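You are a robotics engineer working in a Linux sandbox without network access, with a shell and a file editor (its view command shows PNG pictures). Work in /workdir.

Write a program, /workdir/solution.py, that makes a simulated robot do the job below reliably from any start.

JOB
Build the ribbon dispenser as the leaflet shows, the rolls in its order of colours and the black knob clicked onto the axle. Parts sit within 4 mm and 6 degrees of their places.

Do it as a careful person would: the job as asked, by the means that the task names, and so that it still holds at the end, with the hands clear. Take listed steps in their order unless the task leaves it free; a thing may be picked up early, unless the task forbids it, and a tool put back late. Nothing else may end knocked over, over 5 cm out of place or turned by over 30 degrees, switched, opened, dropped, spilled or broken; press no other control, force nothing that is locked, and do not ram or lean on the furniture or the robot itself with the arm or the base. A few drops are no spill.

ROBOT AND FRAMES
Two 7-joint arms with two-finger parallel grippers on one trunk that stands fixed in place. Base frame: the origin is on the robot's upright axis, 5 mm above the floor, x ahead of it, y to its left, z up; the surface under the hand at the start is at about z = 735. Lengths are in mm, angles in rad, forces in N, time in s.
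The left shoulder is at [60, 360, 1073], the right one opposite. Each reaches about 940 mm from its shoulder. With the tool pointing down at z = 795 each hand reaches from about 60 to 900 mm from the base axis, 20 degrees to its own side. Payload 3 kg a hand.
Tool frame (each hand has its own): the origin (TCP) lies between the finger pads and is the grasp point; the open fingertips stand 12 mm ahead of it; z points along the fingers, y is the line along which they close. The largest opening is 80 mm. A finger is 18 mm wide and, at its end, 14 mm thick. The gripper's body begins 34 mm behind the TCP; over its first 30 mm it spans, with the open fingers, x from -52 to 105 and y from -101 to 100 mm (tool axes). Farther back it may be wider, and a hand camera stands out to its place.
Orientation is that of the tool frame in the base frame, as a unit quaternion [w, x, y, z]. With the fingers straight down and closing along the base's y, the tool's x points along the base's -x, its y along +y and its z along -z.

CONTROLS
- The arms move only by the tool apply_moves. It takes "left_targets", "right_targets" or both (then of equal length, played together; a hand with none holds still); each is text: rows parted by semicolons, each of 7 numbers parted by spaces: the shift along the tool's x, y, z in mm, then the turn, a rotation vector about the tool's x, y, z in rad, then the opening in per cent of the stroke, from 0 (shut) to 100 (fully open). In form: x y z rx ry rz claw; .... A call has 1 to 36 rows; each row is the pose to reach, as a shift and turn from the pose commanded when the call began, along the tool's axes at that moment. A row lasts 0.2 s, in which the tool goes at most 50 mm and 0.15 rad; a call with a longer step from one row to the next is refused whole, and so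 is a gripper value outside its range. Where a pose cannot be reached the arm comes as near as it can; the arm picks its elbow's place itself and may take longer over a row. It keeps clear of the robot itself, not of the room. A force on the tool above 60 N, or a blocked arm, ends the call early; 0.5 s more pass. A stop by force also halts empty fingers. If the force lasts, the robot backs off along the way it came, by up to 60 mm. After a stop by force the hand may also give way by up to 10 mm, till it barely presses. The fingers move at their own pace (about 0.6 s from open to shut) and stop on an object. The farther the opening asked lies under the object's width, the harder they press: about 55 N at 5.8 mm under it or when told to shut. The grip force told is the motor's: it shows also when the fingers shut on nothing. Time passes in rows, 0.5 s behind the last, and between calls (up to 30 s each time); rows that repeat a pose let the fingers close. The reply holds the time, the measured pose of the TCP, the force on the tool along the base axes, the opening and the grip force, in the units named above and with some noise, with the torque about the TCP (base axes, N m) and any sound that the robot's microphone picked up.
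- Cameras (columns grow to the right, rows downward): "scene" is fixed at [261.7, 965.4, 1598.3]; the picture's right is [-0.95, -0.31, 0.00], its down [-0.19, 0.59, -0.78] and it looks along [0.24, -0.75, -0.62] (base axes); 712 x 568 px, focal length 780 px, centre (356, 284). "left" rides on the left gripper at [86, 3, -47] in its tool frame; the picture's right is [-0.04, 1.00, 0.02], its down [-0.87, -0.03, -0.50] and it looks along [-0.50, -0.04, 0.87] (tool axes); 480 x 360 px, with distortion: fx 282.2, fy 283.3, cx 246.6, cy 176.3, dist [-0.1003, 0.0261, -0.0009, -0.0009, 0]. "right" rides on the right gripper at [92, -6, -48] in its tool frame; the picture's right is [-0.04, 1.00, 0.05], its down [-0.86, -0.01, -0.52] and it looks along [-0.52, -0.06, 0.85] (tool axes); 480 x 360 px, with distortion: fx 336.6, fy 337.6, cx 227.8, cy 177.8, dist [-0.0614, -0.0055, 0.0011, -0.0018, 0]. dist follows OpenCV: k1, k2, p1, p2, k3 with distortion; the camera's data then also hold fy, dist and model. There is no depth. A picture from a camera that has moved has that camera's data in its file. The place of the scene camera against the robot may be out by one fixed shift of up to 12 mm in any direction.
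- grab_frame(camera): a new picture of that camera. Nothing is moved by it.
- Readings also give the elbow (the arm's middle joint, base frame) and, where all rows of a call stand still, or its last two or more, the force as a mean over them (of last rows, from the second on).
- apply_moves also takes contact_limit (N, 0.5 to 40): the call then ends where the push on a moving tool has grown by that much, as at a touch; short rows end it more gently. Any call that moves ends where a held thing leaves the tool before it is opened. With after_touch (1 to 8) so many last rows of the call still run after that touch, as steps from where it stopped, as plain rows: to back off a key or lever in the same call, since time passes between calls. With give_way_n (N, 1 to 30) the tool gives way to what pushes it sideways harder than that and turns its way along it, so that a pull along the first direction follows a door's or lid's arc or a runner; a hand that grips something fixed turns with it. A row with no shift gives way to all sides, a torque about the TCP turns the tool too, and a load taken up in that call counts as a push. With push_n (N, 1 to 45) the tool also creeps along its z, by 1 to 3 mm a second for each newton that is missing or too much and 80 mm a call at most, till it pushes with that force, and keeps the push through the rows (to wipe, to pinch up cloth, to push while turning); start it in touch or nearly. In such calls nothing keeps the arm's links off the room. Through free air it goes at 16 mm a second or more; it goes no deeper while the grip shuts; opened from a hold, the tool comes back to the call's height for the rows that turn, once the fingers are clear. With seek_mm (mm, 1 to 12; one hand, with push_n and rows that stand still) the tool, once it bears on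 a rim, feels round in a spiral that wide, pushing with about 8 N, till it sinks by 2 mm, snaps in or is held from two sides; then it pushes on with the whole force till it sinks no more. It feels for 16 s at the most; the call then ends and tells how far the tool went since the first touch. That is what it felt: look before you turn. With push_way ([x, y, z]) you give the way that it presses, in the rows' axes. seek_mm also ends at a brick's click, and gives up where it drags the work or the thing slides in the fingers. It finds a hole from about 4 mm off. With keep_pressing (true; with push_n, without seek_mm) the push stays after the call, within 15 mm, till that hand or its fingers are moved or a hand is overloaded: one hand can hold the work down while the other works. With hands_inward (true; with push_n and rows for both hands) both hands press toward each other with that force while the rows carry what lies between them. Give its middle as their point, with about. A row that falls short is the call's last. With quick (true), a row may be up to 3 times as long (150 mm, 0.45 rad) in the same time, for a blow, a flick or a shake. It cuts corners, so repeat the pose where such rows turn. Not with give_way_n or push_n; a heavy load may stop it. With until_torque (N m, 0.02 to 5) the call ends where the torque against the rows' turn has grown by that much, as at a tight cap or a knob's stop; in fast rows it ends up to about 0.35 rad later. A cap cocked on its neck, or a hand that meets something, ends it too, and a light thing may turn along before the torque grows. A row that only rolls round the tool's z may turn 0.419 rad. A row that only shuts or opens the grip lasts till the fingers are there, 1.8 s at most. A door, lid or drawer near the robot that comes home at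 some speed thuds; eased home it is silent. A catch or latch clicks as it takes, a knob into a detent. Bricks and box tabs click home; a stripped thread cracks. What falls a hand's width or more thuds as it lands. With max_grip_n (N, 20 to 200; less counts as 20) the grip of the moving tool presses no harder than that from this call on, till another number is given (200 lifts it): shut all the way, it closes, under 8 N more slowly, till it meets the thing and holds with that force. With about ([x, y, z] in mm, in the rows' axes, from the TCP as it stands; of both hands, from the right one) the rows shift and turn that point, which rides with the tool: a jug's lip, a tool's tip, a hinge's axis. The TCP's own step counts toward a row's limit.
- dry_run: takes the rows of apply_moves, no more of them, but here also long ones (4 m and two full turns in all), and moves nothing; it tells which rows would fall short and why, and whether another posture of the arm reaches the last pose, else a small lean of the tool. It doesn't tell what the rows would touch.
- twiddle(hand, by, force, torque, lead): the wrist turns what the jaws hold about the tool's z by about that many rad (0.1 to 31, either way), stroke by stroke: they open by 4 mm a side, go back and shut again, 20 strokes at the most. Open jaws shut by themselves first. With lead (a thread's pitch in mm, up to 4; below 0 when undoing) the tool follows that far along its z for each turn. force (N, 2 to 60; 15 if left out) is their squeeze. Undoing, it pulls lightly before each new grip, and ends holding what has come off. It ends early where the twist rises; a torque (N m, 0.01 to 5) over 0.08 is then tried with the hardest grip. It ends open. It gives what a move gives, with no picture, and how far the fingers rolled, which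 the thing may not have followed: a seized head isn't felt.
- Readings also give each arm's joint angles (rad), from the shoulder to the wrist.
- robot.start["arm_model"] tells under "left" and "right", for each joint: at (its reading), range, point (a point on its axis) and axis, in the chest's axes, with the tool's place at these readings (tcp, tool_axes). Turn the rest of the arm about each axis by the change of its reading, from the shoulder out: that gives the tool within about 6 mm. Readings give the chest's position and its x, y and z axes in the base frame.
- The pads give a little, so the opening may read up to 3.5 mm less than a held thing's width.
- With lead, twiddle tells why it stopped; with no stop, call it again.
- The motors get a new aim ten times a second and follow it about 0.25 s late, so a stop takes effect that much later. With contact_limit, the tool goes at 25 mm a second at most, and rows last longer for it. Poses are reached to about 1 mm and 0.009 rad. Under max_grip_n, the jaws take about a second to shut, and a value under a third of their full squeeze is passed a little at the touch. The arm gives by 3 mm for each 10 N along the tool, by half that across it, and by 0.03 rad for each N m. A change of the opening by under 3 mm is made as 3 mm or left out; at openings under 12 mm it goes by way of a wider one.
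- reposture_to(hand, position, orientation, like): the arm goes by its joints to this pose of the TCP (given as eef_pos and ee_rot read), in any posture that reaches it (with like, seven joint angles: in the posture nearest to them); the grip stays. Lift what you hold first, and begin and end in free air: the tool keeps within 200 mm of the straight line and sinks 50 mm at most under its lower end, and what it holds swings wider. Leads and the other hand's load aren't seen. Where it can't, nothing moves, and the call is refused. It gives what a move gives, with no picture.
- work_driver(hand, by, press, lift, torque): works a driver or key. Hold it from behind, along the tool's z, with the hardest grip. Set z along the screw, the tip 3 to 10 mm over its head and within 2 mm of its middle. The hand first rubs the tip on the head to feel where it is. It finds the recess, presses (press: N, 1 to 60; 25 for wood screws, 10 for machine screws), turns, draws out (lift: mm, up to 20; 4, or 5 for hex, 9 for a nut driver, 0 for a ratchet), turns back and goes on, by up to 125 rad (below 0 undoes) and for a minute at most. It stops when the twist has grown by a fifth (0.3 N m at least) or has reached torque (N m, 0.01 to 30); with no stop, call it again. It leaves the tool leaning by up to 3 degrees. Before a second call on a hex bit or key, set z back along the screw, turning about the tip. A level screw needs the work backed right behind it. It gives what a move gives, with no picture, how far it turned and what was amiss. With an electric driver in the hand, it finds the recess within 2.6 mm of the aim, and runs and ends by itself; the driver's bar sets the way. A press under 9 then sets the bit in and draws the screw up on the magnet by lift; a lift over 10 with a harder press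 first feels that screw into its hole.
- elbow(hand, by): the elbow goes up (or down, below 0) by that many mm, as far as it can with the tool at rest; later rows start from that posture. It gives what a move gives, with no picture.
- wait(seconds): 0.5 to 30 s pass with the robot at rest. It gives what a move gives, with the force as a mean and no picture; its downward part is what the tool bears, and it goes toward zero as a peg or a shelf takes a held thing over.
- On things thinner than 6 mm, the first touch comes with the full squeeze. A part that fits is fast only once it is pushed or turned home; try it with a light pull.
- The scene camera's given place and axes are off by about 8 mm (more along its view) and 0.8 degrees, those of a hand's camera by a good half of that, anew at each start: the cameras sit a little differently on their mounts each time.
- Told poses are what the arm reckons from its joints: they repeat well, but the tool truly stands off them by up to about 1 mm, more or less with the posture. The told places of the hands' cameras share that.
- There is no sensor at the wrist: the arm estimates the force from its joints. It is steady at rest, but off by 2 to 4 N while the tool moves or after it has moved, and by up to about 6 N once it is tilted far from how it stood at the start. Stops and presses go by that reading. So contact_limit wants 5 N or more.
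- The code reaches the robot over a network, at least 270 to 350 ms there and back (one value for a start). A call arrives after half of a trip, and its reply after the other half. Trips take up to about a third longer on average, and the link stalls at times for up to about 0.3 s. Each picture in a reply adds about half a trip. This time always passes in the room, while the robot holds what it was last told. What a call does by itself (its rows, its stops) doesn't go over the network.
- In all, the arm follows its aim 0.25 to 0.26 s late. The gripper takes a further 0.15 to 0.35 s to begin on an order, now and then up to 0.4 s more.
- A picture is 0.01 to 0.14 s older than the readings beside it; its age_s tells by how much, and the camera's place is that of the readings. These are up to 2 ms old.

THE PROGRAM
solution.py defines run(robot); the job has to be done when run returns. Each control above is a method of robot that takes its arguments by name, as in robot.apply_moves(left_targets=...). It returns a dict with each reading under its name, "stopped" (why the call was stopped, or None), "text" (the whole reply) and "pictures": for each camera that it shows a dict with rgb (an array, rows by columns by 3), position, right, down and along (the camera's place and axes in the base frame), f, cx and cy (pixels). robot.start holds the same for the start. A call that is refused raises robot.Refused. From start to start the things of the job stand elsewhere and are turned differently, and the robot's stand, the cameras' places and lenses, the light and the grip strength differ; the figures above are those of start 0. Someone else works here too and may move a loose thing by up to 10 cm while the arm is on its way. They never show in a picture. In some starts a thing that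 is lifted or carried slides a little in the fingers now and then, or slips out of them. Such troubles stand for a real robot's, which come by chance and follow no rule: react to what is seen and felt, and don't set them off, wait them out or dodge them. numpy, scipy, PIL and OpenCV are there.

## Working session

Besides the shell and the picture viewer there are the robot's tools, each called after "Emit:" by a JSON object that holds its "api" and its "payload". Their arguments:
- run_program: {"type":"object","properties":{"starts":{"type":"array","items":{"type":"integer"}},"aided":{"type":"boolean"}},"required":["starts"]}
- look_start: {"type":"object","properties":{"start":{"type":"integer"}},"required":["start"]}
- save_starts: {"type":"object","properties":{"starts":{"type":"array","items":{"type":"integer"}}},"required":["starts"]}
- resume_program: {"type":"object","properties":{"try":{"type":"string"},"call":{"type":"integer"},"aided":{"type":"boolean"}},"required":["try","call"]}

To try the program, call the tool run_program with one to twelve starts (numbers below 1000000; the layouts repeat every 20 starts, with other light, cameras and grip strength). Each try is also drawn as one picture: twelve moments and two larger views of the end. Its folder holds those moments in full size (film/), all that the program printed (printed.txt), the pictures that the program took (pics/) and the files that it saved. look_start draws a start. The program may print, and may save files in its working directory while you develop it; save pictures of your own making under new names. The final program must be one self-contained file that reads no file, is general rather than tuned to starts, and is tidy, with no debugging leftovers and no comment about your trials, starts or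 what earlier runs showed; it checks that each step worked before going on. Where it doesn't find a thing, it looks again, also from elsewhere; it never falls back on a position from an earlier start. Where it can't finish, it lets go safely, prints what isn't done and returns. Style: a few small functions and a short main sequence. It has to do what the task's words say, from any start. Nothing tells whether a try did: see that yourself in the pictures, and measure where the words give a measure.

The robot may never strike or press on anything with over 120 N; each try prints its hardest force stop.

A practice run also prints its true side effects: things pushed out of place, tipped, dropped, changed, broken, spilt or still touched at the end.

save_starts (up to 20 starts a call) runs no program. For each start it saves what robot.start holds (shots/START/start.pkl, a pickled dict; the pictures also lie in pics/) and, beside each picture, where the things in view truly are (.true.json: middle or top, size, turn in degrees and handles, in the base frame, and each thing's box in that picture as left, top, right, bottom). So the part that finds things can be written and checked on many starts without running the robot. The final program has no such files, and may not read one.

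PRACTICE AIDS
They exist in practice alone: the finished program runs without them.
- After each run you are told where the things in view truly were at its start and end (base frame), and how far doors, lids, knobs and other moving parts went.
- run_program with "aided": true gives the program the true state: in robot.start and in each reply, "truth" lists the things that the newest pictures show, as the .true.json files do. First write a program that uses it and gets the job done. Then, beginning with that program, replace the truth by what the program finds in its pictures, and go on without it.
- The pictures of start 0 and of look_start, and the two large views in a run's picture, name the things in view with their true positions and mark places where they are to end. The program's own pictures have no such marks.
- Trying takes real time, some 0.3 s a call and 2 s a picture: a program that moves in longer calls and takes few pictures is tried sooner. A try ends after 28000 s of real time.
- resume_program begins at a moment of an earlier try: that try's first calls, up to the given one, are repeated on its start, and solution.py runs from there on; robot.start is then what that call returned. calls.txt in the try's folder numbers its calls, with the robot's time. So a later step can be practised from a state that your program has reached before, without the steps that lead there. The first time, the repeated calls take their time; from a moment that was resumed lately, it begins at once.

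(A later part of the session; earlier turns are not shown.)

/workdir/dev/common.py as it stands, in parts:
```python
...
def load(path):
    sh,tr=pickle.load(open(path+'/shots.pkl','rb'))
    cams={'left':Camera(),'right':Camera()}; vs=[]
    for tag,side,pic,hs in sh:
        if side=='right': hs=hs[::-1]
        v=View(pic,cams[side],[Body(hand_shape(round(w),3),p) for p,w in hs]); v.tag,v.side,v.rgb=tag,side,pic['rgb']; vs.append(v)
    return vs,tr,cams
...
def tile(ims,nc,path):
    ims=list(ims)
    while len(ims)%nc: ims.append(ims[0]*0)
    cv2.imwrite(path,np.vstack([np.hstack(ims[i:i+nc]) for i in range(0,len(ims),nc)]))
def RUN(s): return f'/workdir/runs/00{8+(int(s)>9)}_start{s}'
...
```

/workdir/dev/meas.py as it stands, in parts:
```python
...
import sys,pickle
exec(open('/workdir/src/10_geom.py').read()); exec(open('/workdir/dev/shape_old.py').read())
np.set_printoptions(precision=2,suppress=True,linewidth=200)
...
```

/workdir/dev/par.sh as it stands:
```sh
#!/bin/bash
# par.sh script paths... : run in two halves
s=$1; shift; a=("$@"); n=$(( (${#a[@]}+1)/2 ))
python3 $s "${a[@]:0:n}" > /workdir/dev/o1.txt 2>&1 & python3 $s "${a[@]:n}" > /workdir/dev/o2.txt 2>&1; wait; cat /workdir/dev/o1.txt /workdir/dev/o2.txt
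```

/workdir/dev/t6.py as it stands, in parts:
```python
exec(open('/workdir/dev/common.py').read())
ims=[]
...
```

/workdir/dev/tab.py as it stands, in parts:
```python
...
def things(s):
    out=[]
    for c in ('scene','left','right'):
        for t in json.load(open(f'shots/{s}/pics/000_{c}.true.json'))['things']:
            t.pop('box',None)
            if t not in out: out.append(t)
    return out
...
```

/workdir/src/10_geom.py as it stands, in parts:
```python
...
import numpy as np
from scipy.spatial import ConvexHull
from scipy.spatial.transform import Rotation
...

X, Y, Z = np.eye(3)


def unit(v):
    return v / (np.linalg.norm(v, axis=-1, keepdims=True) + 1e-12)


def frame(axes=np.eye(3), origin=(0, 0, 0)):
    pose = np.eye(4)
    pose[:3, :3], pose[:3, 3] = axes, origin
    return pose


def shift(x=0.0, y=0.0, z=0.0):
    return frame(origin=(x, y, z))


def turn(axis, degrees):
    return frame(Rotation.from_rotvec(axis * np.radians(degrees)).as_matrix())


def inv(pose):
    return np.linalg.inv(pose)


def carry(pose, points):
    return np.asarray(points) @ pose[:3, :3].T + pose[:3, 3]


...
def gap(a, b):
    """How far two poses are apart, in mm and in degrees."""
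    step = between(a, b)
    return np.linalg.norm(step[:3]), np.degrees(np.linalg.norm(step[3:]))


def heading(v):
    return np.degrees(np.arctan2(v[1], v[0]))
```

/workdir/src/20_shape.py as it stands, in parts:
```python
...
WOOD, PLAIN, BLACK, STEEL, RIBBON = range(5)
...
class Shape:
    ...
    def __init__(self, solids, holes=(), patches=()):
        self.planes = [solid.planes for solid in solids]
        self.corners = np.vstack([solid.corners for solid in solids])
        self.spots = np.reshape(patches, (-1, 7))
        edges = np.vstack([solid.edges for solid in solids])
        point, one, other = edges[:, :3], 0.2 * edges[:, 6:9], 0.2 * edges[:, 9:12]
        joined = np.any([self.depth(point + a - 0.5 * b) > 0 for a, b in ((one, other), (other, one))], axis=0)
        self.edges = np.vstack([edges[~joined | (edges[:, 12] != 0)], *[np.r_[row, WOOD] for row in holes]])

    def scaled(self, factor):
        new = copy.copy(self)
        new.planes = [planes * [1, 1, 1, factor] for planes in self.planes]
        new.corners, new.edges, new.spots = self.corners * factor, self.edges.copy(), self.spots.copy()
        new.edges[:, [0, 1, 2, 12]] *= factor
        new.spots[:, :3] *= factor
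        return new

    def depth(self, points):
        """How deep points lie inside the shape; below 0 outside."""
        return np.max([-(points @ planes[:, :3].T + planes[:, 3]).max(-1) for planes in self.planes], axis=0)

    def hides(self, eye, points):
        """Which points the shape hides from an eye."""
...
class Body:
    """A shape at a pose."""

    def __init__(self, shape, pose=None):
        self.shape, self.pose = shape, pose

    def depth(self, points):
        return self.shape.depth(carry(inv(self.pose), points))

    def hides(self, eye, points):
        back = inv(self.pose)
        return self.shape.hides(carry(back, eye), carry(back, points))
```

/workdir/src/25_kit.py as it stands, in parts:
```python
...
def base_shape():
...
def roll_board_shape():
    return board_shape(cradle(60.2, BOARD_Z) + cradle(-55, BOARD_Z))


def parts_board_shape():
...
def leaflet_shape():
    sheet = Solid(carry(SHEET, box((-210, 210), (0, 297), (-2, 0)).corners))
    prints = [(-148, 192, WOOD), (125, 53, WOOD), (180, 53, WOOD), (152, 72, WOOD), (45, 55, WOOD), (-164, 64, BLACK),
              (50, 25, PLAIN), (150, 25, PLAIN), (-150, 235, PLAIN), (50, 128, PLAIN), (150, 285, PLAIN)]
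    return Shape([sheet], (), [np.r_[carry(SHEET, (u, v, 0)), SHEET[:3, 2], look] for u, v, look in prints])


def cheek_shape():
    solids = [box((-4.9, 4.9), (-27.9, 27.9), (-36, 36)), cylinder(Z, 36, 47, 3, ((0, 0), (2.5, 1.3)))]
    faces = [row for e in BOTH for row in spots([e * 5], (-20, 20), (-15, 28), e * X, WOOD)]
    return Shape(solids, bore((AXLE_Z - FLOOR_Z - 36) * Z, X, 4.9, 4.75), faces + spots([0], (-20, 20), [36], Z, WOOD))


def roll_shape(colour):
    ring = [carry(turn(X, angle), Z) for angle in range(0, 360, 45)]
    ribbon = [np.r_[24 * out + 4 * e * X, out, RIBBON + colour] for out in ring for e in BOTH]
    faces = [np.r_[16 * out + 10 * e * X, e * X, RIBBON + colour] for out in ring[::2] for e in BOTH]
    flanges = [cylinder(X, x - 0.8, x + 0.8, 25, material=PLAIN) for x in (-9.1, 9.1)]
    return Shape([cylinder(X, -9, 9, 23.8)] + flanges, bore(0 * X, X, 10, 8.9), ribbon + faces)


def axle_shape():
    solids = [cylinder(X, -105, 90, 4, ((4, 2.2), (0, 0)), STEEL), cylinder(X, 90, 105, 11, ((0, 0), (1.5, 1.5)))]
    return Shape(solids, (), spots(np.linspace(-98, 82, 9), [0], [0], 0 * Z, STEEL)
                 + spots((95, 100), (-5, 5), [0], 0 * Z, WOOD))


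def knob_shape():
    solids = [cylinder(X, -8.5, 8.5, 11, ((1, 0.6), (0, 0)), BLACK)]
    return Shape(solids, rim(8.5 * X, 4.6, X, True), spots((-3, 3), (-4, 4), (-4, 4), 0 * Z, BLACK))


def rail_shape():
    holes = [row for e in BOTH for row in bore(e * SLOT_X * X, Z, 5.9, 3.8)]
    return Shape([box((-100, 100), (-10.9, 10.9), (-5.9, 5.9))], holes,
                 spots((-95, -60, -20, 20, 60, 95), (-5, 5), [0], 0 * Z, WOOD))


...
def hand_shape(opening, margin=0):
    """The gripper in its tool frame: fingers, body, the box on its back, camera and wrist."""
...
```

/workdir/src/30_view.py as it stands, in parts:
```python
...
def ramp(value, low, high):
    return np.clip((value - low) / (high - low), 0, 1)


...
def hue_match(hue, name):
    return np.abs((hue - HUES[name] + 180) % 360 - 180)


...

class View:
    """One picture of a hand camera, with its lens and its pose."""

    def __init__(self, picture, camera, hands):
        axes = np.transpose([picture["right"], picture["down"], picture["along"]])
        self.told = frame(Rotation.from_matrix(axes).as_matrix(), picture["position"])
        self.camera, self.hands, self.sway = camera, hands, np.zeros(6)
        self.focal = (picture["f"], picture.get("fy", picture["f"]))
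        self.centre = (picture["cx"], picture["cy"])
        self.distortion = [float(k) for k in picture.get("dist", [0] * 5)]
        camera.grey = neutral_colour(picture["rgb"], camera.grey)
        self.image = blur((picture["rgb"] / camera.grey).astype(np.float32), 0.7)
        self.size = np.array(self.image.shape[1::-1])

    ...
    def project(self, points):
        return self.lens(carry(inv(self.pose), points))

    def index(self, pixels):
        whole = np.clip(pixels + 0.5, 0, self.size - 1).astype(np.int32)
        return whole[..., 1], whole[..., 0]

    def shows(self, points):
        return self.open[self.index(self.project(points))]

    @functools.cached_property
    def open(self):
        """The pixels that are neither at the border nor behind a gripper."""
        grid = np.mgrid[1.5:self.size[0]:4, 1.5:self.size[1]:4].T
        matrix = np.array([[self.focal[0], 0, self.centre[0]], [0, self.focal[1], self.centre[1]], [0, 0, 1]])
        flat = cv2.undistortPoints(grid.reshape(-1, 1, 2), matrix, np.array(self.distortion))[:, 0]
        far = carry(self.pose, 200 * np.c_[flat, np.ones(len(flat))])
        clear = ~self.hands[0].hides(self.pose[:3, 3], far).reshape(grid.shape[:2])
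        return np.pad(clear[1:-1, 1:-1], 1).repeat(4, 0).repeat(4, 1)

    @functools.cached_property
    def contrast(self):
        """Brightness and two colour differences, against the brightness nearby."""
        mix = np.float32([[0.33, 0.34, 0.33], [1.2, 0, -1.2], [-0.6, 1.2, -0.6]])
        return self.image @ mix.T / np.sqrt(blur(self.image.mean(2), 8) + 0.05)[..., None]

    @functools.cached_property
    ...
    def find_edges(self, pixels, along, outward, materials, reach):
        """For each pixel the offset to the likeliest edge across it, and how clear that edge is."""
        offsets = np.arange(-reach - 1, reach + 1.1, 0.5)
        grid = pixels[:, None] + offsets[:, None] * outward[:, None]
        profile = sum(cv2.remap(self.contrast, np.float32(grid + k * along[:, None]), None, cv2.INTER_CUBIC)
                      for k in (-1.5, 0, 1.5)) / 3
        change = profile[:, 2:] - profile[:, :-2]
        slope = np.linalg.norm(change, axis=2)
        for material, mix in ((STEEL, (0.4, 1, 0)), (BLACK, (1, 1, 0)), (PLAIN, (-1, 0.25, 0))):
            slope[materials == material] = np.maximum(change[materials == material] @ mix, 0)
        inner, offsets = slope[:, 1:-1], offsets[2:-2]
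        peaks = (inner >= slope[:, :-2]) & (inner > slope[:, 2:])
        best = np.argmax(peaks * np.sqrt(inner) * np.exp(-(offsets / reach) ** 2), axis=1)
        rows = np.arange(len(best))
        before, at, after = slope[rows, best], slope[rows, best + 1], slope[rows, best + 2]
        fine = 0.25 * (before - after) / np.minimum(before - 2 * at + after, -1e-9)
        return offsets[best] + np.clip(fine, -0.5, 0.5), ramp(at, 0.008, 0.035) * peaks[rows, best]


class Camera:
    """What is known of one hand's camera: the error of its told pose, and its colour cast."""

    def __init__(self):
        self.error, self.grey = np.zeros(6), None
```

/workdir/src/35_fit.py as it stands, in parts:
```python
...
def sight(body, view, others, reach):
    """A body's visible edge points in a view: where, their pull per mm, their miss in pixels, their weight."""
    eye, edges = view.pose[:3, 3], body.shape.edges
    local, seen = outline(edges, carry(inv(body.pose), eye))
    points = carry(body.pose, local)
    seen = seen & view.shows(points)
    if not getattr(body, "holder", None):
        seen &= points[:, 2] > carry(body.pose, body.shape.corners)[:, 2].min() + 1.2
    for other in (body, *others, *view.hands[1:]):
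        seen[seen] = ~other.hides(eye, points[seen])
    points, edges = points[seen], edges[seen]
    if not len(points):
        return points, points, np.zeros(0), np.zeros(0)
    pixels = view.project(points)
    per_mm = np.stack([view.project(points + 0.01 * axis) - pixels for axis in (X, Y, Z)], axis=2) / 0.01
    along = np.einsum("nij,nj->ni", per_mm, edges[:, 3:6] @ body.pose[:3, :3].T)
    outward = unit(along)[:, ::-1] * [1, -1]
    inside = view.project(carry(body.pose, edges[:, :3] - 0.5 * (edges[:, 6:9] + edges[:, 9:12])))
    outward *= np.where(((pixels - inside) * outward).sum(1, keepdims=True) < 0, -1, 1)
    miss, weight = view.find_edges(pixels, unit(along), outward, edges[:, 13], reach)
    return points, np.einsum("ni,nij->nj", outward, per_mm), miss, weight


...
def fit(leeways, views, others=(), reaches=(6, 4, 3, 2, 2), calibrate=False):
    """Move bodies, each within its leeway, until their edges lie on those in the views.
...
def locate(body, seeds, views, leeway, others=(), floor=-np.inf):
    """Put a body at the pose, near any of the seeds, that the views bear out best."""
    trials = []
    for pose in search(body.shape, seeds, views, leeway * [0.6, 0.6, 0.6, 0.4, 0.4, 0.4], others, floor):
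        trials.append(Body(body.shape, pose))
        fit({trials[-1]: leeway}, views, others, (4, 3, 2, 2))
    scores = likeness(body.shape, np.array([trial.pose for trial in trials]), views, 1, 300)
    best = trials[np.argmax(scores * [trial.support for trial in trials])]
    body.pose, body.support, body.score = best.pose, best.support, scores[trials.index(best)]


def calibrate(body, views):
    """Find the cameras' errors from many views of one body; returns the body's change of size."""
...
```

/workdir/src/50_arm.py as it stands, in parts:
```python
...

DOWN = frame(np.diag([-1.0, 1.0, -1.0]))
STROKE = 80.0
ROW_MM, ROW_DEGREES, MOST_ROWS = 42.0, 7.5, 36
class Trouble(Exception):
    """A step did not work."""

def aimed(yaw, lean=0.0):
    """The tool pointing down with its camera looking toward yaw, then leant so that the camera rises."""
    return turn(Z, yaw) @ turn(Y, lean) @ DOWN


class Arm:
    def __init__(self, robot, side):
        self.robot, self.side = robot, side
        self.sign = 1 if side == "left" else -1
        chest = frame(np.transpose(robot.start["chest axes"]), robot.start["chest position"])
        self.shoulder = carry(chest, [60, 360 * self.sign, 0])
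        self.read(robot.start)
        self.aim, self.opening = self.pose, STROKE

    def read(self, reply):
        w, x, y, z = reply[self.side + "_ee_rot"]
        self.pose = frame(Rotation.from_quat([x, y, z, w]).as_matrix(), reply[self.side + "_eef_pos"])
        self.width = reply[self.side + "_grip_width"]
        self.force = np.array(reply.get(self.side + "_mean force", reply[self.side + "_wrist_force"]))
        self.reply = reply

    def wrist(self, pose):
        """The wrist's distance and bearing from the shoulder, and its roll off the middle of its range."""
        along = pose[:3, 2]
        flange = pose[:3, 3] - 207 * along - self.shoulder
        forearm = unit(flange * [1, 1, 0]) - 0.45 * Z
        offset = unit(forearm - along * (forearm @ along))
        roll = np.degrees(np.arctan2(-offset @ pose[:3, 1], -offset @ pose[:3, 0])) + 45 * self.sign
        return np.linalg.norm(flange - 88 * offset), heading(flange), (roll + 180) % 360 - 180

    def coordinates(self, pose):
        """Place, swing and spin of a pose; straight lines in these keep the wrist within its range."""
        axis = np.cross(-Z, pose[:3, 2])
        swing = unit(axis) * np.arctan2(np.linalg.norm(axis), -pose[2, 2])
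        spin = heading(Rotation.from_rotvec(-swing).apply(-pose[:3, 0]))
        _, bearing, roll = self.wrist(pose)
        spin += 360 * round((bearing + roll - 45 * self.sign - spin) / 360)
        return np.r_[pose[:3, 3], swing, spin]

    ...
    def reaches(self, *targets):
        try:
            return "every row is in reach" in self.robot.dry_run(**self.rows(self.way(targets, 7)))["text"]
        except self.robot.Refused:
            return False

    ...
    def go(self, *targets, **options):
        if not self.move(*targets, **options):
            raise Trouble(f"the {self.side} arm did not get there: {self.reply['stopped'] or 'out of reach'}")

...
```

```bash
cd /workdir && python3 - <<'EOF'
import re
s=open('src/35_fit.py').read()
s=s.replace('''    if not getattr(body, "holder", None):
        seen &= points[:, 2] > carry(body.pose, body.shape.corners)[:, 2].min() + 1.2
''','''    if not body.holder:
        seen &= (points[:, 2] > body.corners[:, 2].min() + 1.2) | (edges[:, 13] != WOOD)
''')
s=s.replace('''        trials.append(Body(body.shape, pose))
        fit(''','''        trials.append(Body(body.shape, pose, body.holder))
        fit(''')
open('src/35_fit.py','w').write(s)
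s=open('src/20_shape.py').read()
s=s.replace('''    """A shape at a pose."""

    def __init__(self, shape, pose=None):
        self.shape, self.pose = shape, pose
''','''    """A shape at a pose; with a holder (an arm or another body) it moves along with that."""

    def __init__(self, shape, pose=SAME, holder=None):
        self.shape, self.holder = shape, holder
        self.pose, self.support, self.score = pose, 0, 0

    @property
    def pose(self):
        return self.holder.pose @ self.offset if self.holder else self.offset

    @pose.setter
    def pose(self, pose):
        self.offset = inv(self.holder.pose) @ pose if self.holder else pose

    @property
    def corners(self):
        return carry(self.pose, self.shape.corners)

    def pass_to(self, holder):
        pose, self.holder = self.pose, holder
        self.pose = pose
''')
open('src/20_shape.py','w').write(s)
s=open('src/10_geom.py').read()
s=s.replace("X, Y, Z = np.eye(3)\n","X, Y, Z = np.eye(3)\nSAME = np.eye(4)\n")
open('src/10_geom.py','w').write(s)
s=open('src/30_view.py').read()
s=s.replace("        return offsets[best] + np.clip(fine, -0.5, 0.5), ramp","        glow = 0.45 * (materials == PLAIN)\n        return offsets[best] + np.clip(fine, -0.5, 0.5) - glow, ramp")
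open('src/30_view.py','w').write(s)

s=open('src/50_arm.py').read()
a=s.index('    def wrist('); b=s.index('    def coordinates(')
s=s[:a]+'''    def hand(self, margin=0):
        return Body(hand_shape(round(self.width), margin), self.pose)

    def wrist(self, poses):
        """The wrist's distance and bearing from the shoulder, and its roll off the middle of its range."""
        across, closing, along, place = np.moveaxis(poses[..., :3, :], -1, 0)
        flange = place - 207 * along - self.shoulder
        forearm = unit(flange * [1, 1, 0]) - 0.45 * Z
        offset = unit(np.cross(along, np.cross(forearm, along)))
        roll = np.degrees(np.arctan2(-(offset * closing).sum(-1), -(offset * across).sum(-1))) + 45 * self.sign
        return np.linalg.norm(flange - 88 * offset, axis=-1), heading(flange), (roll + 180) % 360 - 180

    def strain(self, poses):
        """How awkward poses are for this arm; infinite where they are out of its reach."""
        distance, _, roll = self.wrist(poses)
        strain = 3 * ramp(distance, 660, 715) + 2 * ramp(np.abs(roll), 120, 165)
        beyond = (distance > 715) | (distance < 290) | (np.abs(roll) > 165)
        for missed in self.missed:
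            beyond |= np.all(np.linalg.norm(poses - missed, axis=-2) < [0.15, 0.15, 0.15, 40], axis=-1)
        return np.where(beyond, np.inf, strain)

'''+s[b:]
s=s.replace('''        self.aim, self.opening = self.pose, STROKE
''','''        self.aim, self.opening, self.missed = self.pose, STROKE, []
        self.camera = Camera(inv(self.pose) @ told_pose(robot.start["pictures"][side]))
''')
a=s.index('def aimed('); b=s.index('class Arm:')
aimed=s[a:b]; s=s[:a]+s[b:]
s=s.replace("DOWN = frame(np.diag([-1.0, 1.0, -1.0]))\n","")
open('src/50_arm.py','w').write(s)
s=open('src/10_geom.py').read()
s=s.replace("np.arctan2(v[1], v[0])","np.arctan2(v[..., 1], v[..., 0])")+aimed.replace("turn(Y, lean) @ DOWN","turn(Y, lean + 180)")
open('src/10_geom.py','w').write(s)
s=open('src/30_view.py').read()
s=s.replace('''        axes = np.transpose([picture["right"], picture["down"], picture["along"]])
        self.told = frame(Rotation.from_matrix(axes).as_matrix(), picture["position"])
        self.camera, self.hands, self.sway = camera, hands, np.zeros(6)
''','''        self.told, self.camera, self.hands, self.sway = told_pose(picture), camera, hands, np.zeros(6)
''').replace('''class View:''','''def told_pose(picture):
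    axes = np.transpose([picture["right"], picture["down"], picture["along"]])
    return frame(Rotation.from_matrix(axes).as_matrix(), picture["position"])


class View:''').replace('''camera: the error of its told pose, and its colour cast."""

    def __init__(self):
        self.error, self.grey = np.zeros(6), None''','''camera: its told pose on the hand, the error of that, its colour cast."""

    def __init__(self, mount):
        self.mount, self.error, self.grey = mount, np.zeros(6), None''')
open('src/30_view.py','w').write(s)
s=open('dev/common.py').read().replace("Camera()","Camera(None)"); open('dev/common.py','w').write(s)
EOF
cat > src/40_parts.py <<'EOF'
# ---------------------------------------------------------------- parts and how they can be held

PLAY = 13.0
SPINS = [turn(X, angle) for angle in range(0, 360, 15)]
HALF_TURN = turn(Z, 180)


@functools.lru_cache(maxsize=None)
def hand_points(width):
    """Points on the gripper as it closes on a thing of this width; the corners come first."""
    wide, shut = hand_shape(width + PLAY), hand_shape(width)
    lattice = np.mgrid[-52:111:4.5, -101:102:4.5, -58:10:4.5].reshape(3, -1).T
    skin = lattice[np.abs(wide.depth(lattice) - 2.25) < 2.25]
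    return np.float32(np.vstack([wide.corners, wide.edges[::3, :3], shut.edges[shut.edges[:, 2] > 9, :3], skin]))


def grasps(width, points, yaws, leans):
    """Tool poses in a part's frame, with the width to close on and a cost that prefers the first points."""
    return [(shift(*point) @ aimed(yaw, lean), width, 0.7 * rank)
            for (rank, point), yaw, lean in itertools.product(enumerate(points), yaws, leans)]


class Part(Body):
    """A part of the kit.

    rests: the ways it can lie, the usual one first. twins: the turns that leave it looking the same.
    tipping: how far it may be tilted when it is let go. seat: its pose in the dispenser.
    way_in and lead: along which direction of the dispenser it is put in, and from how far off.
    """

    rests, twins, tipping, way_in, lead = (SAME,), (SAME,), 0, -Z, 0

    def __init__(self, name, shape, scale, holds, seat=(0, 0, 0)):
        super().__init__(shape.scaled(scale))
        self.name, self.seat, self.lead = name, shift(*np.multiply(seat, scale)), self.lead * scale
        self.points = np.float32(self.shape.edges[:, :3])
        holds = [(frame(pose[:3, :3], scale * pose[:3, 3]), round(scale * width), cost) for pose, width, cost in holds]
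        self.grasps = [g for g in holds if self.shape.depth(carry(g[0], hand_points(g[1] + 4))).max() < -1]

    def settle(self):
        """Take out a tilt that is too small to tell, and the meaningless spin of a round part."""
        axes = self.pose[:3, :3]
        upright = axes[:, np.argmax(np.abs(axes[2]))]
        tilt = np.cross(upright, Z) * np.sign(upright[2])
        if np.ptp(np.cross(tilt, self.corners)[:, 2]) < 4:
            axes = Rotation.from_rotvec(tilt).as_matrix() @ axes
        if len(self.twins) >= len(SPINS) and abs(axes[2, 0]) < 0.99:
            level = unit(np.cross(Z, axes[:, 0]))
            axes = np.c_[axes[:, 0], level, np.cross(axes[:, 0], level)]
        self.pose = frame(axes, self.pose[:3, 3])


class Base(Part):
    def __init__(self, scale):
        holds = grasps(59.8, [(0, 0, z) for z in (23, 25, 27)], (0, 180), range(-30, 31, 15))
        super().__init__("base", base_shape(), scale, holds)


class Cheek(Part):
    rests, twins, lead = (SAME, turn(Y, 90), turn(X, 90)), (SAME, HALF_TURN), 18

    def __init__(self, scale, end):
        holds = (grasps(9.8, [(0, 0, 22), (0, -14, 24), (0, 14, 24)], (-90, 90), range(-45, 46, 15))
                 + grasps(55.8, [(0, 0, 22), (-10, 0, 20), (10, 0, 20)], (0, 180), range(-60, 61, 15)))
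        seat = (end * SLOT_X, 0, FLOOR_Z + CHEEK_HEIGHT / 2)
        super().__init__("left cheek" if end < 0 else "right cheek", cheek_shape(), scale, holds, seat)


class Roll(Part):
    rests, twins, tipping, lead = (SAME, turn(Y, 90)), SPINS + [HALF_TURN @ spin for spin in SPINS], 8, 30

    def __init__(self, scale, colour, pocket):
        leans = (-64, -45, -35, -25, -17, 0, 17, 25, 35, 45, 64)
        holds = grasps(50, [(0, 0, 2), (0, 0, 5), (-6, 0, 2), (6, 0, 2)], [0], leans)
        seat = ((pocket - 2.5) * PITCH, 0, AXLE_Z)
        super().__init__(list(HUES)[colour] + " roll", roll_shape(colour), scale, holds, seat)


class Axle(Part):
    twins, way_in, lead = SPINS, -X, 206

    def __init__(self, scale):
        holds = grasps(22, [(98, 0, z) for z in (0, 2, 4, 6)], [0], (-25, -12, 0, 15, 25, 40))
        super().__init__("axle", axle_shape(), scale, holds, (0.7, 0, AXLE_Z))


class Knob(Part):
    rests, twins, tipping, way_in, lead = (turn(Y, 90), SAME, turn(Y, -90)), SPINS, 17, X, 22

    def __init__(self, scale):
        points = [(-4, 0, 0), (-4, 0, 2.5), (-4, 0, 5), (-7.5, 0, 0), (-7.5, 0, 3), (7.5, 0, 3)]
        holds = grasps(22, points, (0, 180), (-75, -60, -42, -25, 0, 25, 35, 45, 65, 90))
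        super().__init__("knob", knob_shape(), scale, holds, (-100.2, 0, AXLE_Z))


class Rail(Part):
    rests, twins, lead = (SAME, turn(X, 90)), (SAME, HALF_TURN, turn(X, 180), turn(Y, 180)), 20

    def __init__(self, scale):
        points = [(x, 0, z) for x in (0, -20, 20) for z in (3, 6.5, 9)]
        holds = grasps(21.8, points, [0], range(-30, 31, 15))
        super().__init__("rail", rail_shape(), scale, holds, (0, 0, FLOOR_Z + CHEEK_HEIGHT + 5.9))


EOF
cat > src/55_bench.py <<'EOF'
# ---------------------------------------------------------------- moving about over the table

HEADROOM = 112.0


class Relief:
    """The height of the things on the table, on a grid of 1 mm."""

    corner, size = np.array([150, -900]), np.array([1200, 1800])

    def __init__(self, bodies, floor):
        self.heights = np.full(self.size, floor, np.float32)
        for body in bodies:
            for planes, corners in zip(body.shape.planes, np.split(body.corners, body.shape.breaks)):
                self.add(planes @ inv(body.pose), corners[:, :2] - self.corner)

    def add(self, planes, corners):
        (x0, y0), (x1, y1) = np.clip([corners.min(0), corners.max(0) + 1], 0, self.size).astype(int)
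        cells = np.moveaxis(np.mgrid[x0:x1, y0:y1], 0, 2) + self.corner
        slope = planes[:, 2] + 1e-9
        crossing = -(cells @ planes[:, :2].T + planes[:, 3]) / slope
        top, bottom = crossing[..., slope > 0].min(2), crossing[..., slope < 0].max(2)
        self.heights[x0:x1, y0:y1] = np.maximum(self.heights[x0:x1, y0:y1], top * (top > bottom))

    def grown(self, margin):
        new = copy.copy(self)
        new.heights = cv2.dilate(self.heights, np.ones((2 * margin + 1, 2 * margin + 1)))
        return new

    def gaps(self, poses, points):
        """How high points are above the relief, for each of many poses."""
        x, y, z = (np.float32(poses[:, k, :3]) @ points.T + np.float32(poses[:, k, 3:]) for k in range(3))
        cells = [np.clip(v + (0.5 - c), 0, n - 1).astype(np.int32) for v, c, n in zip((x, y), self.corner, self.size)]
        return z - self.heights[tuple(cells)]

    def clears(self, poses, points, least=0.0):
        clear = np.ones(len(poses), bool)
        for some in np.split(points, range(80, len(points), 400)):
            clear[clear] = self.gaps(poses[clear], some).min(1) >= least
        return clear


class Bench:
    """The two arms and what is known of the things before them."""

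    def __init__(self, robot):
        self.robot = robot
        self.arms = self.left, self.right = Arm(robot, "left"), Arm(robot, "right")
        self.things, self.table, self.scale = [], None, None

    def other(self, arm):
        return self.right if arm is self.left else self.left

    def load(self, arm):
        return next((thing for thing in self.things if thing.holder is arm), None)

    def besides(self, *bodies):
        return [thing for thing in self.things if thing not in bodies]

    def relief(self, part):
        return Relief(self.besides(part), self.table)

    def airspace(self, arm):
        """What an arm has to stay above on its way: the level of all parts, the leaflet, the other hand."""
        tall = [thing for thing in self.besides(self.load(arm)) if thing.corners[:, 2].max() > self.table + HEADROOM]
        return Relief(tall + [self.other(arm).hand()], self.table + HEADROOM).grown(22)

    def bulk(self, arm):
        """Points on an arm's hand and on what it holds."""
        part = self.load(arm)
        points = hand_shape(STROKE).edges[::8, :3]
        return np.float32(np.vstack([points, carry(part.offset, part.points[::3])]) if part else points)

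    def travel(self, arm, target, *onward):
        """Take an arm up, across and down to a pose, provided that it can also go on from there."""
        airspace, bulk = self.airspace(arm), self.bulk(arm)
        for back, height in itertools.product((0, 120, 240), (130, 180, 240, 330)):
            ends = [shift(z=max(0, self.table + height - pose[2, 3])) @ pose for pose in (arm.aim, target)]
            way = [ends[0], *[shift(-back * ramp(pose[0, 3], 350, 750)) @ pose for pose in ends if back], ends[1]]
            across = np.array(arm.way(way, 0.5)[len(arm.way(way[:1], 0.5)):])
            if airspace.clears(across, bulk).all() and arm.reaches(*way, target, *onward):
                return arm.go(*way, target)
        arm.missed += [target, *onward]
        raise Trouble(f"the {arm.side} arm found no way")

    def park(self, *arms):
        for arm in arms:
            if gap(arm.aim, arm.home)[0] > 5:
                self.travel(arm, arm.home)

    def picture(self, arm):
        picture = self.robot.grab_frame(camera=arm.side)["pictures"][arm.side]
        return View(picture, arm.camera, [arm.hand(3), self.other(arm).hand(3)])

    def look(self, arm, point, directions, distance=170, past=()):
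        """Take a picture of a point, as nearly as can be along one of the directions and past the given bodies."""
        turns = [aimed(yaw, lean) for yaw in range(0, 360, 15) for lean in (-40, -28, -15, 0, 15, 30)]
        aims = [inv(shift(*carry(arm.camera.mount, np.array([0, -0.1, 1]) * (distance + more))))
                for more in (0, 40, 90, 150, 250)]
        poses = (shift(*point) @ np.array(turns)[:, None] @ np.array(aims)).reshape(-1, 4, 4)
        sights = point - (poses @ arm.camera.mount)[:, :3, 3]
        cost = (arm.strain(poses) + np.linalg.norm(sights, axis=1) / 60
                + 3 * np.arccos(0.999 * (unit(sights) @ unit(np.array(directions)).T).max(1))
                + 10 * sum(body.hides(point, point - sights) for body in past))
        cost[~self.airspace(arm).clears(poses, self.bulk(arm), 5)] = np.inf
        for choice in np.argsort(cost)[:min(6, np.isfinite(cost).sum())]:
            with contextlib.suppress(Trouble):
                self.travel(arm, poses[choice])
                return self.picture(arm)
        raise Trouble(f"the {arm.side} arm found no place to look from")

    def look_around(self, arm, point, yaws, distance):
        """Pictures of a point from several sides; the yaws count from the arm's bearing to it."""
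        self.park(self.other(arm))
        bearing = heading(point - arm.shoulder)
        return [self.look(arm, point, [aimed(bearing + yaw, -27)[:3, 2]], distance) for yaw in yaws]

    def nearest(self, point):
        return min(self.arms, key=lambda arm: np.linalg.norm(point - arm.shoulder) + 1000 * bool(self.load(arm)))


EOF
python3 - <<'EOF'
s=open('/workdir/src/10_geom.py').read()
s="import contextlib\n"+s.replace("from scipy.spatial import ConvexHull","from scipy.optimize import linear_sum_assignment\nfrom scipy.spatial import ConvexHull"); open('/workdir/src/10_geom.py','w').write(s)
s=open('/workdir/src/20_shape.py').read()
s=s.replace("        self.spots = np.reshape","        self.breaks = np.cumsum([len(solid.corners) for solid in solids])\n        self.spots = np.reshape"); open('/workdir/src/20_shape.py','w').write(s)
s=open('/workdir/src/50_arm.py').read()
s=s.replace("        self.read(robot.start)\n","        self.home = shift(450, 430 * self.sign, 1100) @ aimed(0, 5)\n        self.read(robot.start)\n"); open('/workdir/src/50_arm.py','w').write(s)
EOF
```

```text
(no output)
```

```bash
cd /workdir && cat > src/60_survey.py <<'EOF'
# ---------------------------------------------------------------- finding things

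MIDDLE = np.array([680.0, 0.0, 735.0])
OVERVIEWS = ((450, 430, 1100, 5), (640, 380, 1060, 10), (640, 110, 1060, 10), (560, 60, 1060, -25), (450, 110, 1100, 5))
PRINTED_ROLLS = np.linspace([(26.5, 208.5, 0), (26.5, 77.5, 0)], [(70.8, 198.7, 0), (71, 66.5, 0)], 6)


def sweep(bench, aside=0):
    """Pictures of the whole table from high above."""
    views = []
    for arm in bench.arms:
        for x, y, z, lean in OVERVIEWS:
            arm.go(shift(x - aside / 2, (y + aside) * arm.sign, z) @ aimed(-arm.sign * aside / 4, lean))
            views.append(bench.picture(arm))
        arm.go(arm.home)
    return views


def find(bench, body, views, centre, radius, rests=(SAME,), heights=(0, 6, 6, 12), leeway=LOOSE):
    """Search the views for a body that lies within a radius of a point; true if the match is sound."""
    count = int(np.clip(0.7 * radius ** 2, 3000, 90000))
    random = np.random.default_rng(0)
    seeds = np.array(rests)[random.integers(len(rests), size=count)]
    seeds[:, :3, :3] = Rotation.from_rotvec(random.uniform(0, 2 * np.pi, (count, 1)) * Z).as_matrix() @ seeds[:, :3, :3]
    seeds[:, :2, 3] = centre[:2] + random.uniform(-radius, radius, (count, 2))
    seeds[:, 2, 3] = bench.table + random.choice(heights, count) - (seeds[:, 2, :3] @ body.shape.corners.T).min(1)
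    locate(body, seeds, views, leeway, bench.besides(body), bench.table + min(heights) - 1)
    return body.support > 0.65 and body.score > 0.15


def add_fixture(bench, body, views, centre, heights):
    """Find one of the large things that stand level on the table, looking again from elsewhere if need be."""
    for aside in (0, 60, 120):
        if find(bench, body, sweep(bench, aside) if aside else views, centre, 300 + aside, (SAME,), heights, LEVEL):
            bench.things.append(body)
            return body
    raise Trouble("the base, the leaflet or a board was not found")


def survey(bench):
    """Find the base, and by it the table's height, the kit's size and the cameras' errors; then the rest."""
    for arm in bench.arms:
        arm.go(arm.home)
    views, bench.table, scale = sweep(bench), MIDDLE[2], 0.96
    base = add_fixture(bench, Body(base_shape().scaled(scale)), views, MIDDLE, range(-15, 25))
    bench.table = base.pose[2, 3]
    bench.leaflet = add_fixture(bench, Body(leaflet_shape()), views[3::5], MIDDLE + 300 * X, (-4, 0, 4))
    close = [view for arm in bench.arms for view in bench.look_around(arm, base.pose[:3, 3], (-90, -40, 0, 40, 90), 170)]
    scale *= calibrate(base, [view for view in views if view.shows(base.pose[:3, 3])] + close)
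    bench.base = bench.things[0] = Base(scale)
    bench.base.pose, bench.table = base.pose, base.pose[2, 3]
    bench.boards = [add_fixture(bench, Body(shape.scaled(scale)), views, MIDDLE + 300 * side * Y, [0])
                    for shape, side in ((roll_board_shape(), 1), (parts_board_shape(), -1))]
    rolls = [Roll(scale, colour, pocket) for pocket, colour in enumerate(read_leaflet(bench, views))]
    cheeks, rest = [Cheek(scale, end) for end in BOTH], [Axle(scale), Knob(scale), Rail(scale)]
    for board, parts in zip(bench.boards, (rolls, cheeks + rest[::-1])):
        centre = board.pose[:3, 3]
        close = bench.look_around(bench.nearest(centre), centre, (-60, 0, 60), 290)
        for part in parts:
            find(bench, part, close + [view for view in views if view.shows(centre)][:2], centre, 230, part.rests[:1])
            part.settle()
            bench.things.append(part)
    return cheeks + rolls + rest


def read_leaflet(bench, views):
    """The colours of the rolls from left to right, once two close pictures agree on them."""
    fit({bench.leaflet: LOOSE}, views)
    orders = []
    for arm, slant in itertools.chain(zip(bench.arms, (0, 0)), zip(bench.arms, (0.4, -0.4))):
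        sheet = bench.leaflet.pose @ SHEET
        bench.park(bench.other(arm))
        view = bench.look(arm, carry(sheet, (50, 160, 0)), [slant * sheet[:3, 0] - sheet[:3, 2]], 270)
        orders.append(printed_order(view, sheet))
        if orders.count(orders[-1]) > 1:
            return orders[-1]
    raise Trouble("the leaflet's order of colours could not be read")


def printed_order(view, sheet):
    readings = []
    for du, dv in itertools.product(range(-3, 4), (-2, 0, 2)):
        pixels = np.float32(view.project(carry(sheet @ shift(du, dv), PRINTED_ROLLS)))
        hue = cv2.cvtColor(cv2.remap(view.image, pixels, None, cv2.INTER_LINEAR), cv2.COLOR_RGB2HSV)[..., 0]
        misfit = np.transpose([np.minimum(hue_match(hue, name), 60).sum(1) for name in HUES])
        pockets, colours = linear_sum_assignment(misfit)
        readings.append((misfit[pockets, colours].sum(), list(colours)))
    return min(readings)[1]


def seek(bench, part):
    """Find a part that is not where it was thought to be: close by first, then farther and farther off."""
    last = part.pose[:3, 3]
    for radius in (0, 150, 300, 600):
        if radius > 200:
            bench.park(*bench.arms)
            find(bench, part, sweep(bench, radius / 8), last, radius, part.rests)
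        elif radius:
            find(bench, part, bench.look_around(bench.nearest(last), last, (-70, 0, 70), 280), last, radius, part.rests)
        place = part.pose[:3, 3]
        if find(bench, part, bench.look_around(bench.nearest(place), place, (-50, 50), 170), place, 25, part.rests):
            return part.settle()
    raise Trouble(f"the {part.name} was not found")


EOF
cat > src/70_plan.py <<'EOF'
# ---------------------------------------------------------------- choosing grasps and places

REGRASP = 12.0


def effort(arm, relief, tools, width):
    """What it costs an arm to open or close its hand at each of these poses; infinite where it cannot."""
    lean, tilt = np.degrees(np.arccos(-0.9999 * tools[..., 2, 2])), np.abs(tools[..., 2, 1])
    cost = np.where((lean < 68) & (tilt < 0.55), (lean / 35) ** 2 + 25 * tilt, np.inf)
    cost[cost > cost.min(-1, keepdims=True) + 3] = np.inf
    cost[cost < np.inf] += arm.strain(tools[cost < np.inf])
    for ground, penalty in ((relief, np.inf), (relief.roomy, 2)):
        cost[cost < np.inf] += np.where(ground.clears(tools[cost < np.inf], hand_points(width), 0.6), 0, penalty)
    return cost


def holds(arm, relief, part, poses, grips):
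    """For each grasp and each pose of a part: the least effort, and the twin of the pose that gives it."""
    alike = np.array(poses)[:, None] @ np.array(part.twins)
    costs = np.array([effort(arm, relief, alike @ grasp, width) + cost for grasp, width, cost in grips])
    return costs.min(2), np.array(part.twins)[costs.argmin(2)]


def on_table(bench, points):
    """Whether points lie between the things known to stand on the table."""
    standing = np.vstack([body.corners[:, :2] for body in (bench.base, bench.leaflet, *bench.boards)])
    lines = ConvexHull(standing).equations
    return (points[..., :2] @ lines[:, :2].T + lines[:, 2]).max(-1) < -25


def free_places(bench, part, relief, turns, step):
    """Poses in which a part would lie on level ground with room around it."""
    grid = np.mgrid[420:850:step, -450:451:step, 0:1].reshape(3, -1).T
    grid, places = grid[on_table(bench, grid)], []
    for pose in turns:
        poses = np.array([shift(*point) for point in grid]) @ pose
        flat = np.float32(carry(pose, part.points[::3]) * [1, 1, 0] @ pose[:3, :3])
        low, high = -relief.gaps(poses, flat).max(1), -relief.wide.gaps(poses, flat).min(1)
        poses[:, 2, 3] = high - carry(pose, part.shape.corners)[:, 2].min()
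        places += list(poses[high - low < 0.5])
    return np.reshape(places, (-1, 4, 4))


def stopovers(bench, part, relief):
    """Places to put a part down for a new grasp: how it is let go at each, and how it then lies."""
    turns = [turn(Z, yaw) @ rest for yaw in range(0, 360, 30) for rest in part.rests[:2]]
    lying = free_places(bench, part, relief, turns, 50)
    lying = lying[np.argsort(np.hypot(lying[:, 0, 3] - 500, lying[:, 1, 3] / 2), kind="stable")[:500]]
    held = np.concatenate([lying @ turn(Y, tilt) for tilt in sorted({-part.tipping, 0, part.tipping})])
    lying = np.tile(lying, (len(held) // len(lying), 1, 1))
    held[:, 2, 3] += (lying[:, 2, :3] @ part.shape.corners.T).min(1) - (held[:, 2, :3] @ part.shape.corners.T).min(1)
    return held, lying


def plan(bench, part, path, arms):
    """The next move toward having a part in one of the arms, held so that it can follow a path.

    Gives the arm, its pose at the part, the width to close on, and then where the part goes next:
    to the end of the path, or else to a stopover, for which it also gives how the part will lie.
    """
    relief = bench.relief(part)
    grips = part.grasps + [(inv(part.offset), part.width, 0)] if part.holder in bench.arms else part.grasps
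    take, finish, ends = {}, {}, {}
    for arm in bench.arms:
        costs, twins = holds(arm, relief, part, [part.pose, *path], grips)
        if part.holder in bench.arms:
            costs[:, 0], twins[:, 0] = np.inf, SAME
            costs[-1, 0] = 0 if part.holder is arm else np.inf
        take[arm], finish[arm], ends[arm] = costs[:, 0], costs[:, 1:].max(1) + (0 if arm in arms else np.inf), twins
    arm, g = cheapest({arm: take[arm] + finish[arm] for arm in bench.arms})
    if arm:
        return arm, part.pose @ ends[arm][g, 0] @ grips[g][0], grips[g][1], path[-1] @ ends[arm][g, -1] @ grips[g][0], None
    held, lying = stopovers(bench, part, relief)
    puts = {arm: holds(arm, relief, part, held, grips) for arm in bench.arms}
    retake = {arm: holds(arm, relief, part, lying, grips)[0] for arm in bench.arms}
    onward, tilted = finish, np.abs(held - lying).max((1, 2)) > 0.01
    for _ in range(3):
        rest = REGRASP + 2 * tilted + np.min([(retake[arm] + onward[arm][:, None]).min(0) for arm in bench.arms], 0)
        onward = {arm: np.minimum(finish[arm], (puts[arm][0] + rest).min(1)) for arm in bench.arms}
    arm, g = cheapest({arm: take[arm] + onward[arm] for arm in bench.arms})
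    if not arm:
        raise Trouble(f"no way was found to take the {part.name}")
    stop = np.argmin(puts[arm][0][g] + rest)
    return arm, part.pose @ ends[arm][g, 0] @ grips[g][0], grips[g][1], held[stop] @ puts[arm][1][g, stop] @ grips[g][0], lying[stop]


def cheapest(costs):
    arm = min(costs, key=lambda arm: costs[arm].min())
    return (arm, np.argmin(costs[arm])) if costs[arm].min() < np.inf else (None, None)


def building_site(bench):
    """Where the base faces the robot, within reach of both hands and with room at its ends."""
    base, relief = bench.base, bench.relief(bench.base)
    sites = free_places(bench, base, relief, [turn(Z, yaw) for yaw in range(-130, -49, 5)], 10)
    lanes = np.float32([(x, y, 20) for x in range(-170, 350, 6) for y in range(-45, 46, 9)])
    cost = np.abs(heading(sites[:, :3, 0]) + 90) / 15 + 6 * ~relief.clears(sites, lanes)
    for arm in bench.arms:
        far_end = sites[:, :3, 3] + 60 * arm.sign * sites[:, :3, 0]
        cost += (np.maximum(np.linalg.norm((far_end - arm.shoulder)[:, :2], axis=1) - 640, 0) / 70) ** 2
    cost += np.abs(sites[:, 0, 3] - 580) / 100 + ~relief.grown(35).clears(sites, base.points, -1)
    return sites[np.argmin(cost)] if len(sites) else base.pose


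EOF
python3 - <<'EOF'
s=open('/workdir/src/55_bench.py').read()
s=s.replace('''    def gaps(self''','''    @functools.cached_property
    def roomy(self):
        return self.grown(3)

    @functools.cached_property
    def wide(self):
        return self.grown(10)

    def gaps(self''')
open('/workdir/src/55_bench.py','w').write(s)
EOF
cat > dev/t7.py <<'EOF'
exec(open('/workdir/dev/common.py').read())
class R: start=pickle.load(open('/workdir/shots/0/start.pkl','rb'))
def world(s):
    sc=pickle.load(open(RUN(s)+'/cal.pkl','rb'))[0]; ps=pickle.load(open(RUN(s)+'/things.pkl','rb'))
    b=Bench(R); b.things=[Base(sc),Body(roll_board_shape().scaled(sc)),Body(parts_board_shape().scaled(sc))]+[Roll(sc,k,k) for k in range(6)]+[Cheek(sc,-1),Cheek(sc,1),Knob(sc),Rail(sc),Axle(sc),Body(leaflet_shape())]
    tr=pickle.load(open(RUN(s)+'/shots.pkl','rb'))[1]
    for t,p in zip(b.things,ps+[pickle.load(open(RUN(s)+'/leaf.pkl','rb'))]):
        t.pose=p
        if isinstance(t,(Roll,Knob,Cheek)):
            u=min((u for u in tr if t.name.split()[-1] in u['name']),key=lambda u:np.linalg.norm(p[:3,3]-u['centre'])); tr.remove(u)
            t.pose=shift(*u['centre'])@shift(z=-5.5*sc*isinstance(t,Cheek))@turn(Z,heading(p[:3,0]) if isinstance(t,Roll) else u['yaw'])@t.rests[0]
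        if isinstance(t,Part): t.settle()
    b.base,b.boards,b.leaflet=b.things[0],b.things[1:3],b.things[-1]; b.table=ps[0][2,3]
    for k in b.boards: k.pose[2,3]=b.table
    return b
def desc(a,T):
    yaw=heading(T[:3,1])-90; l=turn(Z,-yaw)@T
    return f"{a.side[0]}(y{yaw:.0f} l{np.degrees(np.arctan2(l[2,0],-l[0,0])):.0f} d{a.wrist(T)[0]:.0f} r{a.wrist(T)[2]:.0f})"
if __name__=='__main__':
  for s in sys.argv[1:]:
    b=world(s); t0=time.time(); site=building_site(b); out=f"{s}: site {site[:2,3]} {heading(site[:3,0]):.0f} {time.time()-t0:.0f}s"
    T=b.things
    for p in [T[0],T[9],T[10],*T[3:9],T[13],T[11],T[12]]:
        short=16 if p is T[13] else 2 if p is T[11] else 0
        path=[site] if p is T[0] else [site@shift(*(-p.way_in*k))@p.seat for k in np.linspace(p.lead,short,8)]
        arms=[b.right] if p is T[13] else [b.left] if p is T[11] else b.arms
        o=f"\n   {p.name}"; t0=time.time(); n=0
        try:
          for n in range(4):
            a,tool,w,end,lie=plan(b,p,path,arms); o+=f" w{w} {desc(a,tool)}>{desc(a,end)}"
            if lie is None: break
            p.pose=lie; o+=f"@{lie[:2,3]}{lie[2,0]:.0f}"
        except Trouble as e: o+=' !!!!!!'; n=9
        if n or not isinstance(p,Roll): out+=o+f" {time.time()-t0:.0f}s"
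        p.pose=site@p.seat
    print(out,flush=True)
EOF
dev/par.sh dev/t5.py {10..19} | sed 's/roll [^|]*| //g'; time dev/par.sh dev/t7.py 0 1 8 11 14 19
```

```text
10: board 1.5 0.75 0.60 4s| board 1.5 0.81 0.56 4s| cheek 0.6 0.88 0.55 3s| cheek 0.6 0.89 0.52 3s| knob 1.4 0.92 0.53 3s| rail 0.6 0.97 0.74 3s| axle 13.4 0.73 0.60 3s  !!!!!!| 
11: board 3.0 0.75 0.54 4s| board 2.1 0.81 0.57 4s| cheek 1.5 0.87 0.33 2s| cheek 10.0 0.69 0.38 2s  !!!!!!| knob 4.7 0.91 0.59 2s  !!!!!!| rail 7.8 0.85 0.38 2s  !!!!!!| axle 1.5 0.63 0.62 3s| 
12: board 1.6 0.74 0.53 4s| board 2.4 0.75 0.52 4s| cheek 1.0 0.87 0.48 3s| cheek 1.4 0.84 0.47 3s| knob 3.1 0.80 0.68 3s  !!!!!!| rail 1.2 0.83 0.60 2s| axle 1.3 0.64 0.69 3s| 
13: board 1.9 0.76 0.52 4s| board 3.0 0.75 0.56 4s| cheek 0.7 0.91 0.56 3s| cheek 0.8 0.90 0.56 3s| knob 3.3 0.79 0.72 3s  !!!!!!| rail 0.8 0.97 0.67 2s| axle 1.1 0.73 0.65 3s| 
14: board 1.9 0.77 0.53 4s| board 2.7 0.71 0.57 3s| cheek 0.7 0.87 0.41 2s| cheek 3.4 0.80 0.42 2s  !!!!!!| knob 1.7 0.84 0.59 2s| rail 0.5 0.97 0.69 2s| axle 1.6 0.72 0.65 2s| 
15: board 2.1 0.80 0.49 4s| board 1.9 0.82 0.57 3s| cheek 1.9 0.91 0.59 3s| cheek 1.1 0.93 0.55 3s| knob 1.0 0.90 0.72 2s| rail 0.5 0.96 0.64 2s| axle 1.8 0.73 0.56 3s| 
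16: board 1.4 0.78 0.54 4s| board 2.6 0.83 0.56 3s| cheek 0.6 0.95 0.58 3s| cheek 5.9 0.69 0.38 2s  !!!!!!| knob 2.5 0.83 0.74 3s| rail 0.6 0.85 0.47 2s| axle 1.4 0.80 0.60 2s| 
17: board 1.3 0.78 0.51 4s| board 2.0 0.77 0.54 4s| cheek 0.9 0.92 0.53 3s| cheek 1.1 0.91 0.53 3s| knob 2.1 0.95 0.67 2s| rail 1.2 0.90 0.69 2s| axle 1.6 0.72 0.62 3s| 
18: board 0.9 0.76 0.51 4s| board 1.6 0.76 0.56 3s| cheek 0.4 0.91 0.55 3s| cheek 0.8 0.91 0.49 3s| knob 1.5 0.87 0.55 3s| rail 1.1 0.90 0.62 2s| axle 1.1 0.72 0.64 3s| 
19: board 1.1 0.78 0.61 4s| board 2.0 0.84 0.62 3s| cheek 13.3 0.86 0.51 2s  !!!!!!| cheek 0.5 0.90 0.48 2s| knob 3.5 0.81 0.57 3s  !!!!!!| rail 0.7 0.90 0.71 2s| axle 296.7 0.74 0.65 3s  !!!!!!| 
0: site [490.   0.] -105 1s
   base w55 l(y-5 l-0 d569 r73)>l(y-105 l-0 d485 r-20) 0s
   left cheek w9 r(y-16 l-0 d523 r-65)>r(y-195 l-0 d544 r76) 0s
   right cheek w9 r(y-16 l-0 d503 r-58)>r(y-195 l-0 d416 r85) 0s
   axle !!!!!! 0s
   knob w20 r(y11 l-0 d451 r-33)>r(y-180 l-0 d549 r100)@[570.   0.]-1 w20 l(y-180 l-25 d627 r-107)>l(y75 l65 d467 r111) 22s
   rail w20 r(y74 l16 d296 r9)>r(y75 l15 d520 r-15) 0s
1: site [510. -40.] -95 1s
   base w56 l(y-94 l0 d631 r-13)>l(y-95 l-0 d526 r-8) 0s
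   left cheek w9 r(y26 l-0 d572 r-24)>r(y-185 l-0 d525 r89) 0s
   right cheek w9 r(y26 l-0 d605 r-19)>r(y-185 l-0 d422 r102) 0s
   axle !!!!!! 0s
   knob w21 r(y-9 l48 d634 r-62)>r(y-180 l-25 d607 r110)@[570. -50.]0 w21 l(y-180 l-25 d654 r-104)>l(y-95 l-25 d444 r-38) 19s
   rail !!!!!! 0s
8: site [540.  60.] -105 0s
   base w57 l(y-150 l0 d593 r-78)>l(y-105 l-0 d488 r-28) 0s
   left cheek w9 r(y17 l-0 d654 r-43)>r(y-195 l-0 d622 r75) 0s
   right cheek w9 r(y13 l-0 d645 r-51)>r(y-195 l-0 d486 r83) 0s
   axle !!!!!! 0s
   knob w21 r(y-238 l48 d492 r28)>r(y0 l-25 d640 r-117)@[520. 250.]0 w21 l(y0 l-25 d340 r68)>l(y-105 l-25 d464 r-58) 16s
   rail w21 r(y-270 l-3 d385 r35)>r(y75 l-0 d550 r-11) 0s
11: site [ 620. -100.] -105 1s
   base w57 r(y33 l-0 d647 r-28)>r(y75 l-0 d538 r5) 0s
   left cheek w9 r(y9 l-0 d663 r-32)>r(y-195 l-0 d588 r90) 0s
   right cheek w9 r(y-2 l-15 d628 r-37)>r(y-195 l-15 d529 r107) 0s
   axle w21 r(y-92 l15 d607 r-112)>r(y-105 l15 d451 r-154) 0s
   knob w21 r(y18 l-25 d648 r-1)>r(y-180 l48 d569 r53)@[620. 100.]0 w21 l(y0 l-25 d478 r84)>l(y-105 l-25 d591 r-47) 13s
   rail w21 r(y75 l-1 d460 r42)>r(y75 l-0 d530 r5) 0s
14: site [640. -40.] -95 0s
   base w59 r(y63 l-15 d671 r4)>r(y85 l-15 d560 r22) 0s
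   left cheek w10 r(y1 l-15 d670 r-42)>r(y-5 l-15 d592 r-94) 0s
   right cheek w10 r(y1 l-15 d676 r-35)>r(y-185 l-15 d583 r112) 0s
   axle w22 r(y-89 l15 d656 r-111)>r(y-95 l15 d508 r-148) 0s
   knob w22 r(y-211 l48 d670 r82)>r(y-30 l-25 d505 r-109)@[ 670. -200.]0 w22 l(y-30 l-25 d679 r64)>l(y-95 l-25 d556 r-43) 11s
   rail w22 r(y88 l0 d537 r51)>r(y85 l-0 d575 r11) 0s
19: site [660. 100.] -95 0s
   base w56 l(y-131 l-0 d643 r-71)>l(y-95 l-0 d574 r-27) 0s
   left cheek w9 r(y16 l-30 d694 r-40)>r(y-5 l-30 d672 r-114) 0s
   right cheek w9 r(y10 l-30 d701 r-56)>r(y-5 l-30 d556 r-105) 0s
   axle !!!!!! 0s
   knob w21 r(y-181 l48 d714 r100)>r(y60 l-25 d546 r4)@[670. -50.]0 w21 l(y-120 l25 d670 r-25)>l(y85 l25 d543 r126) 8s
   rail w21 r(y67 l-2 d584 r6)>r(y85 l-0 d669 r3) 0s
real	1m7.138s
user	1m36.500s
sys	0m10.067s
```

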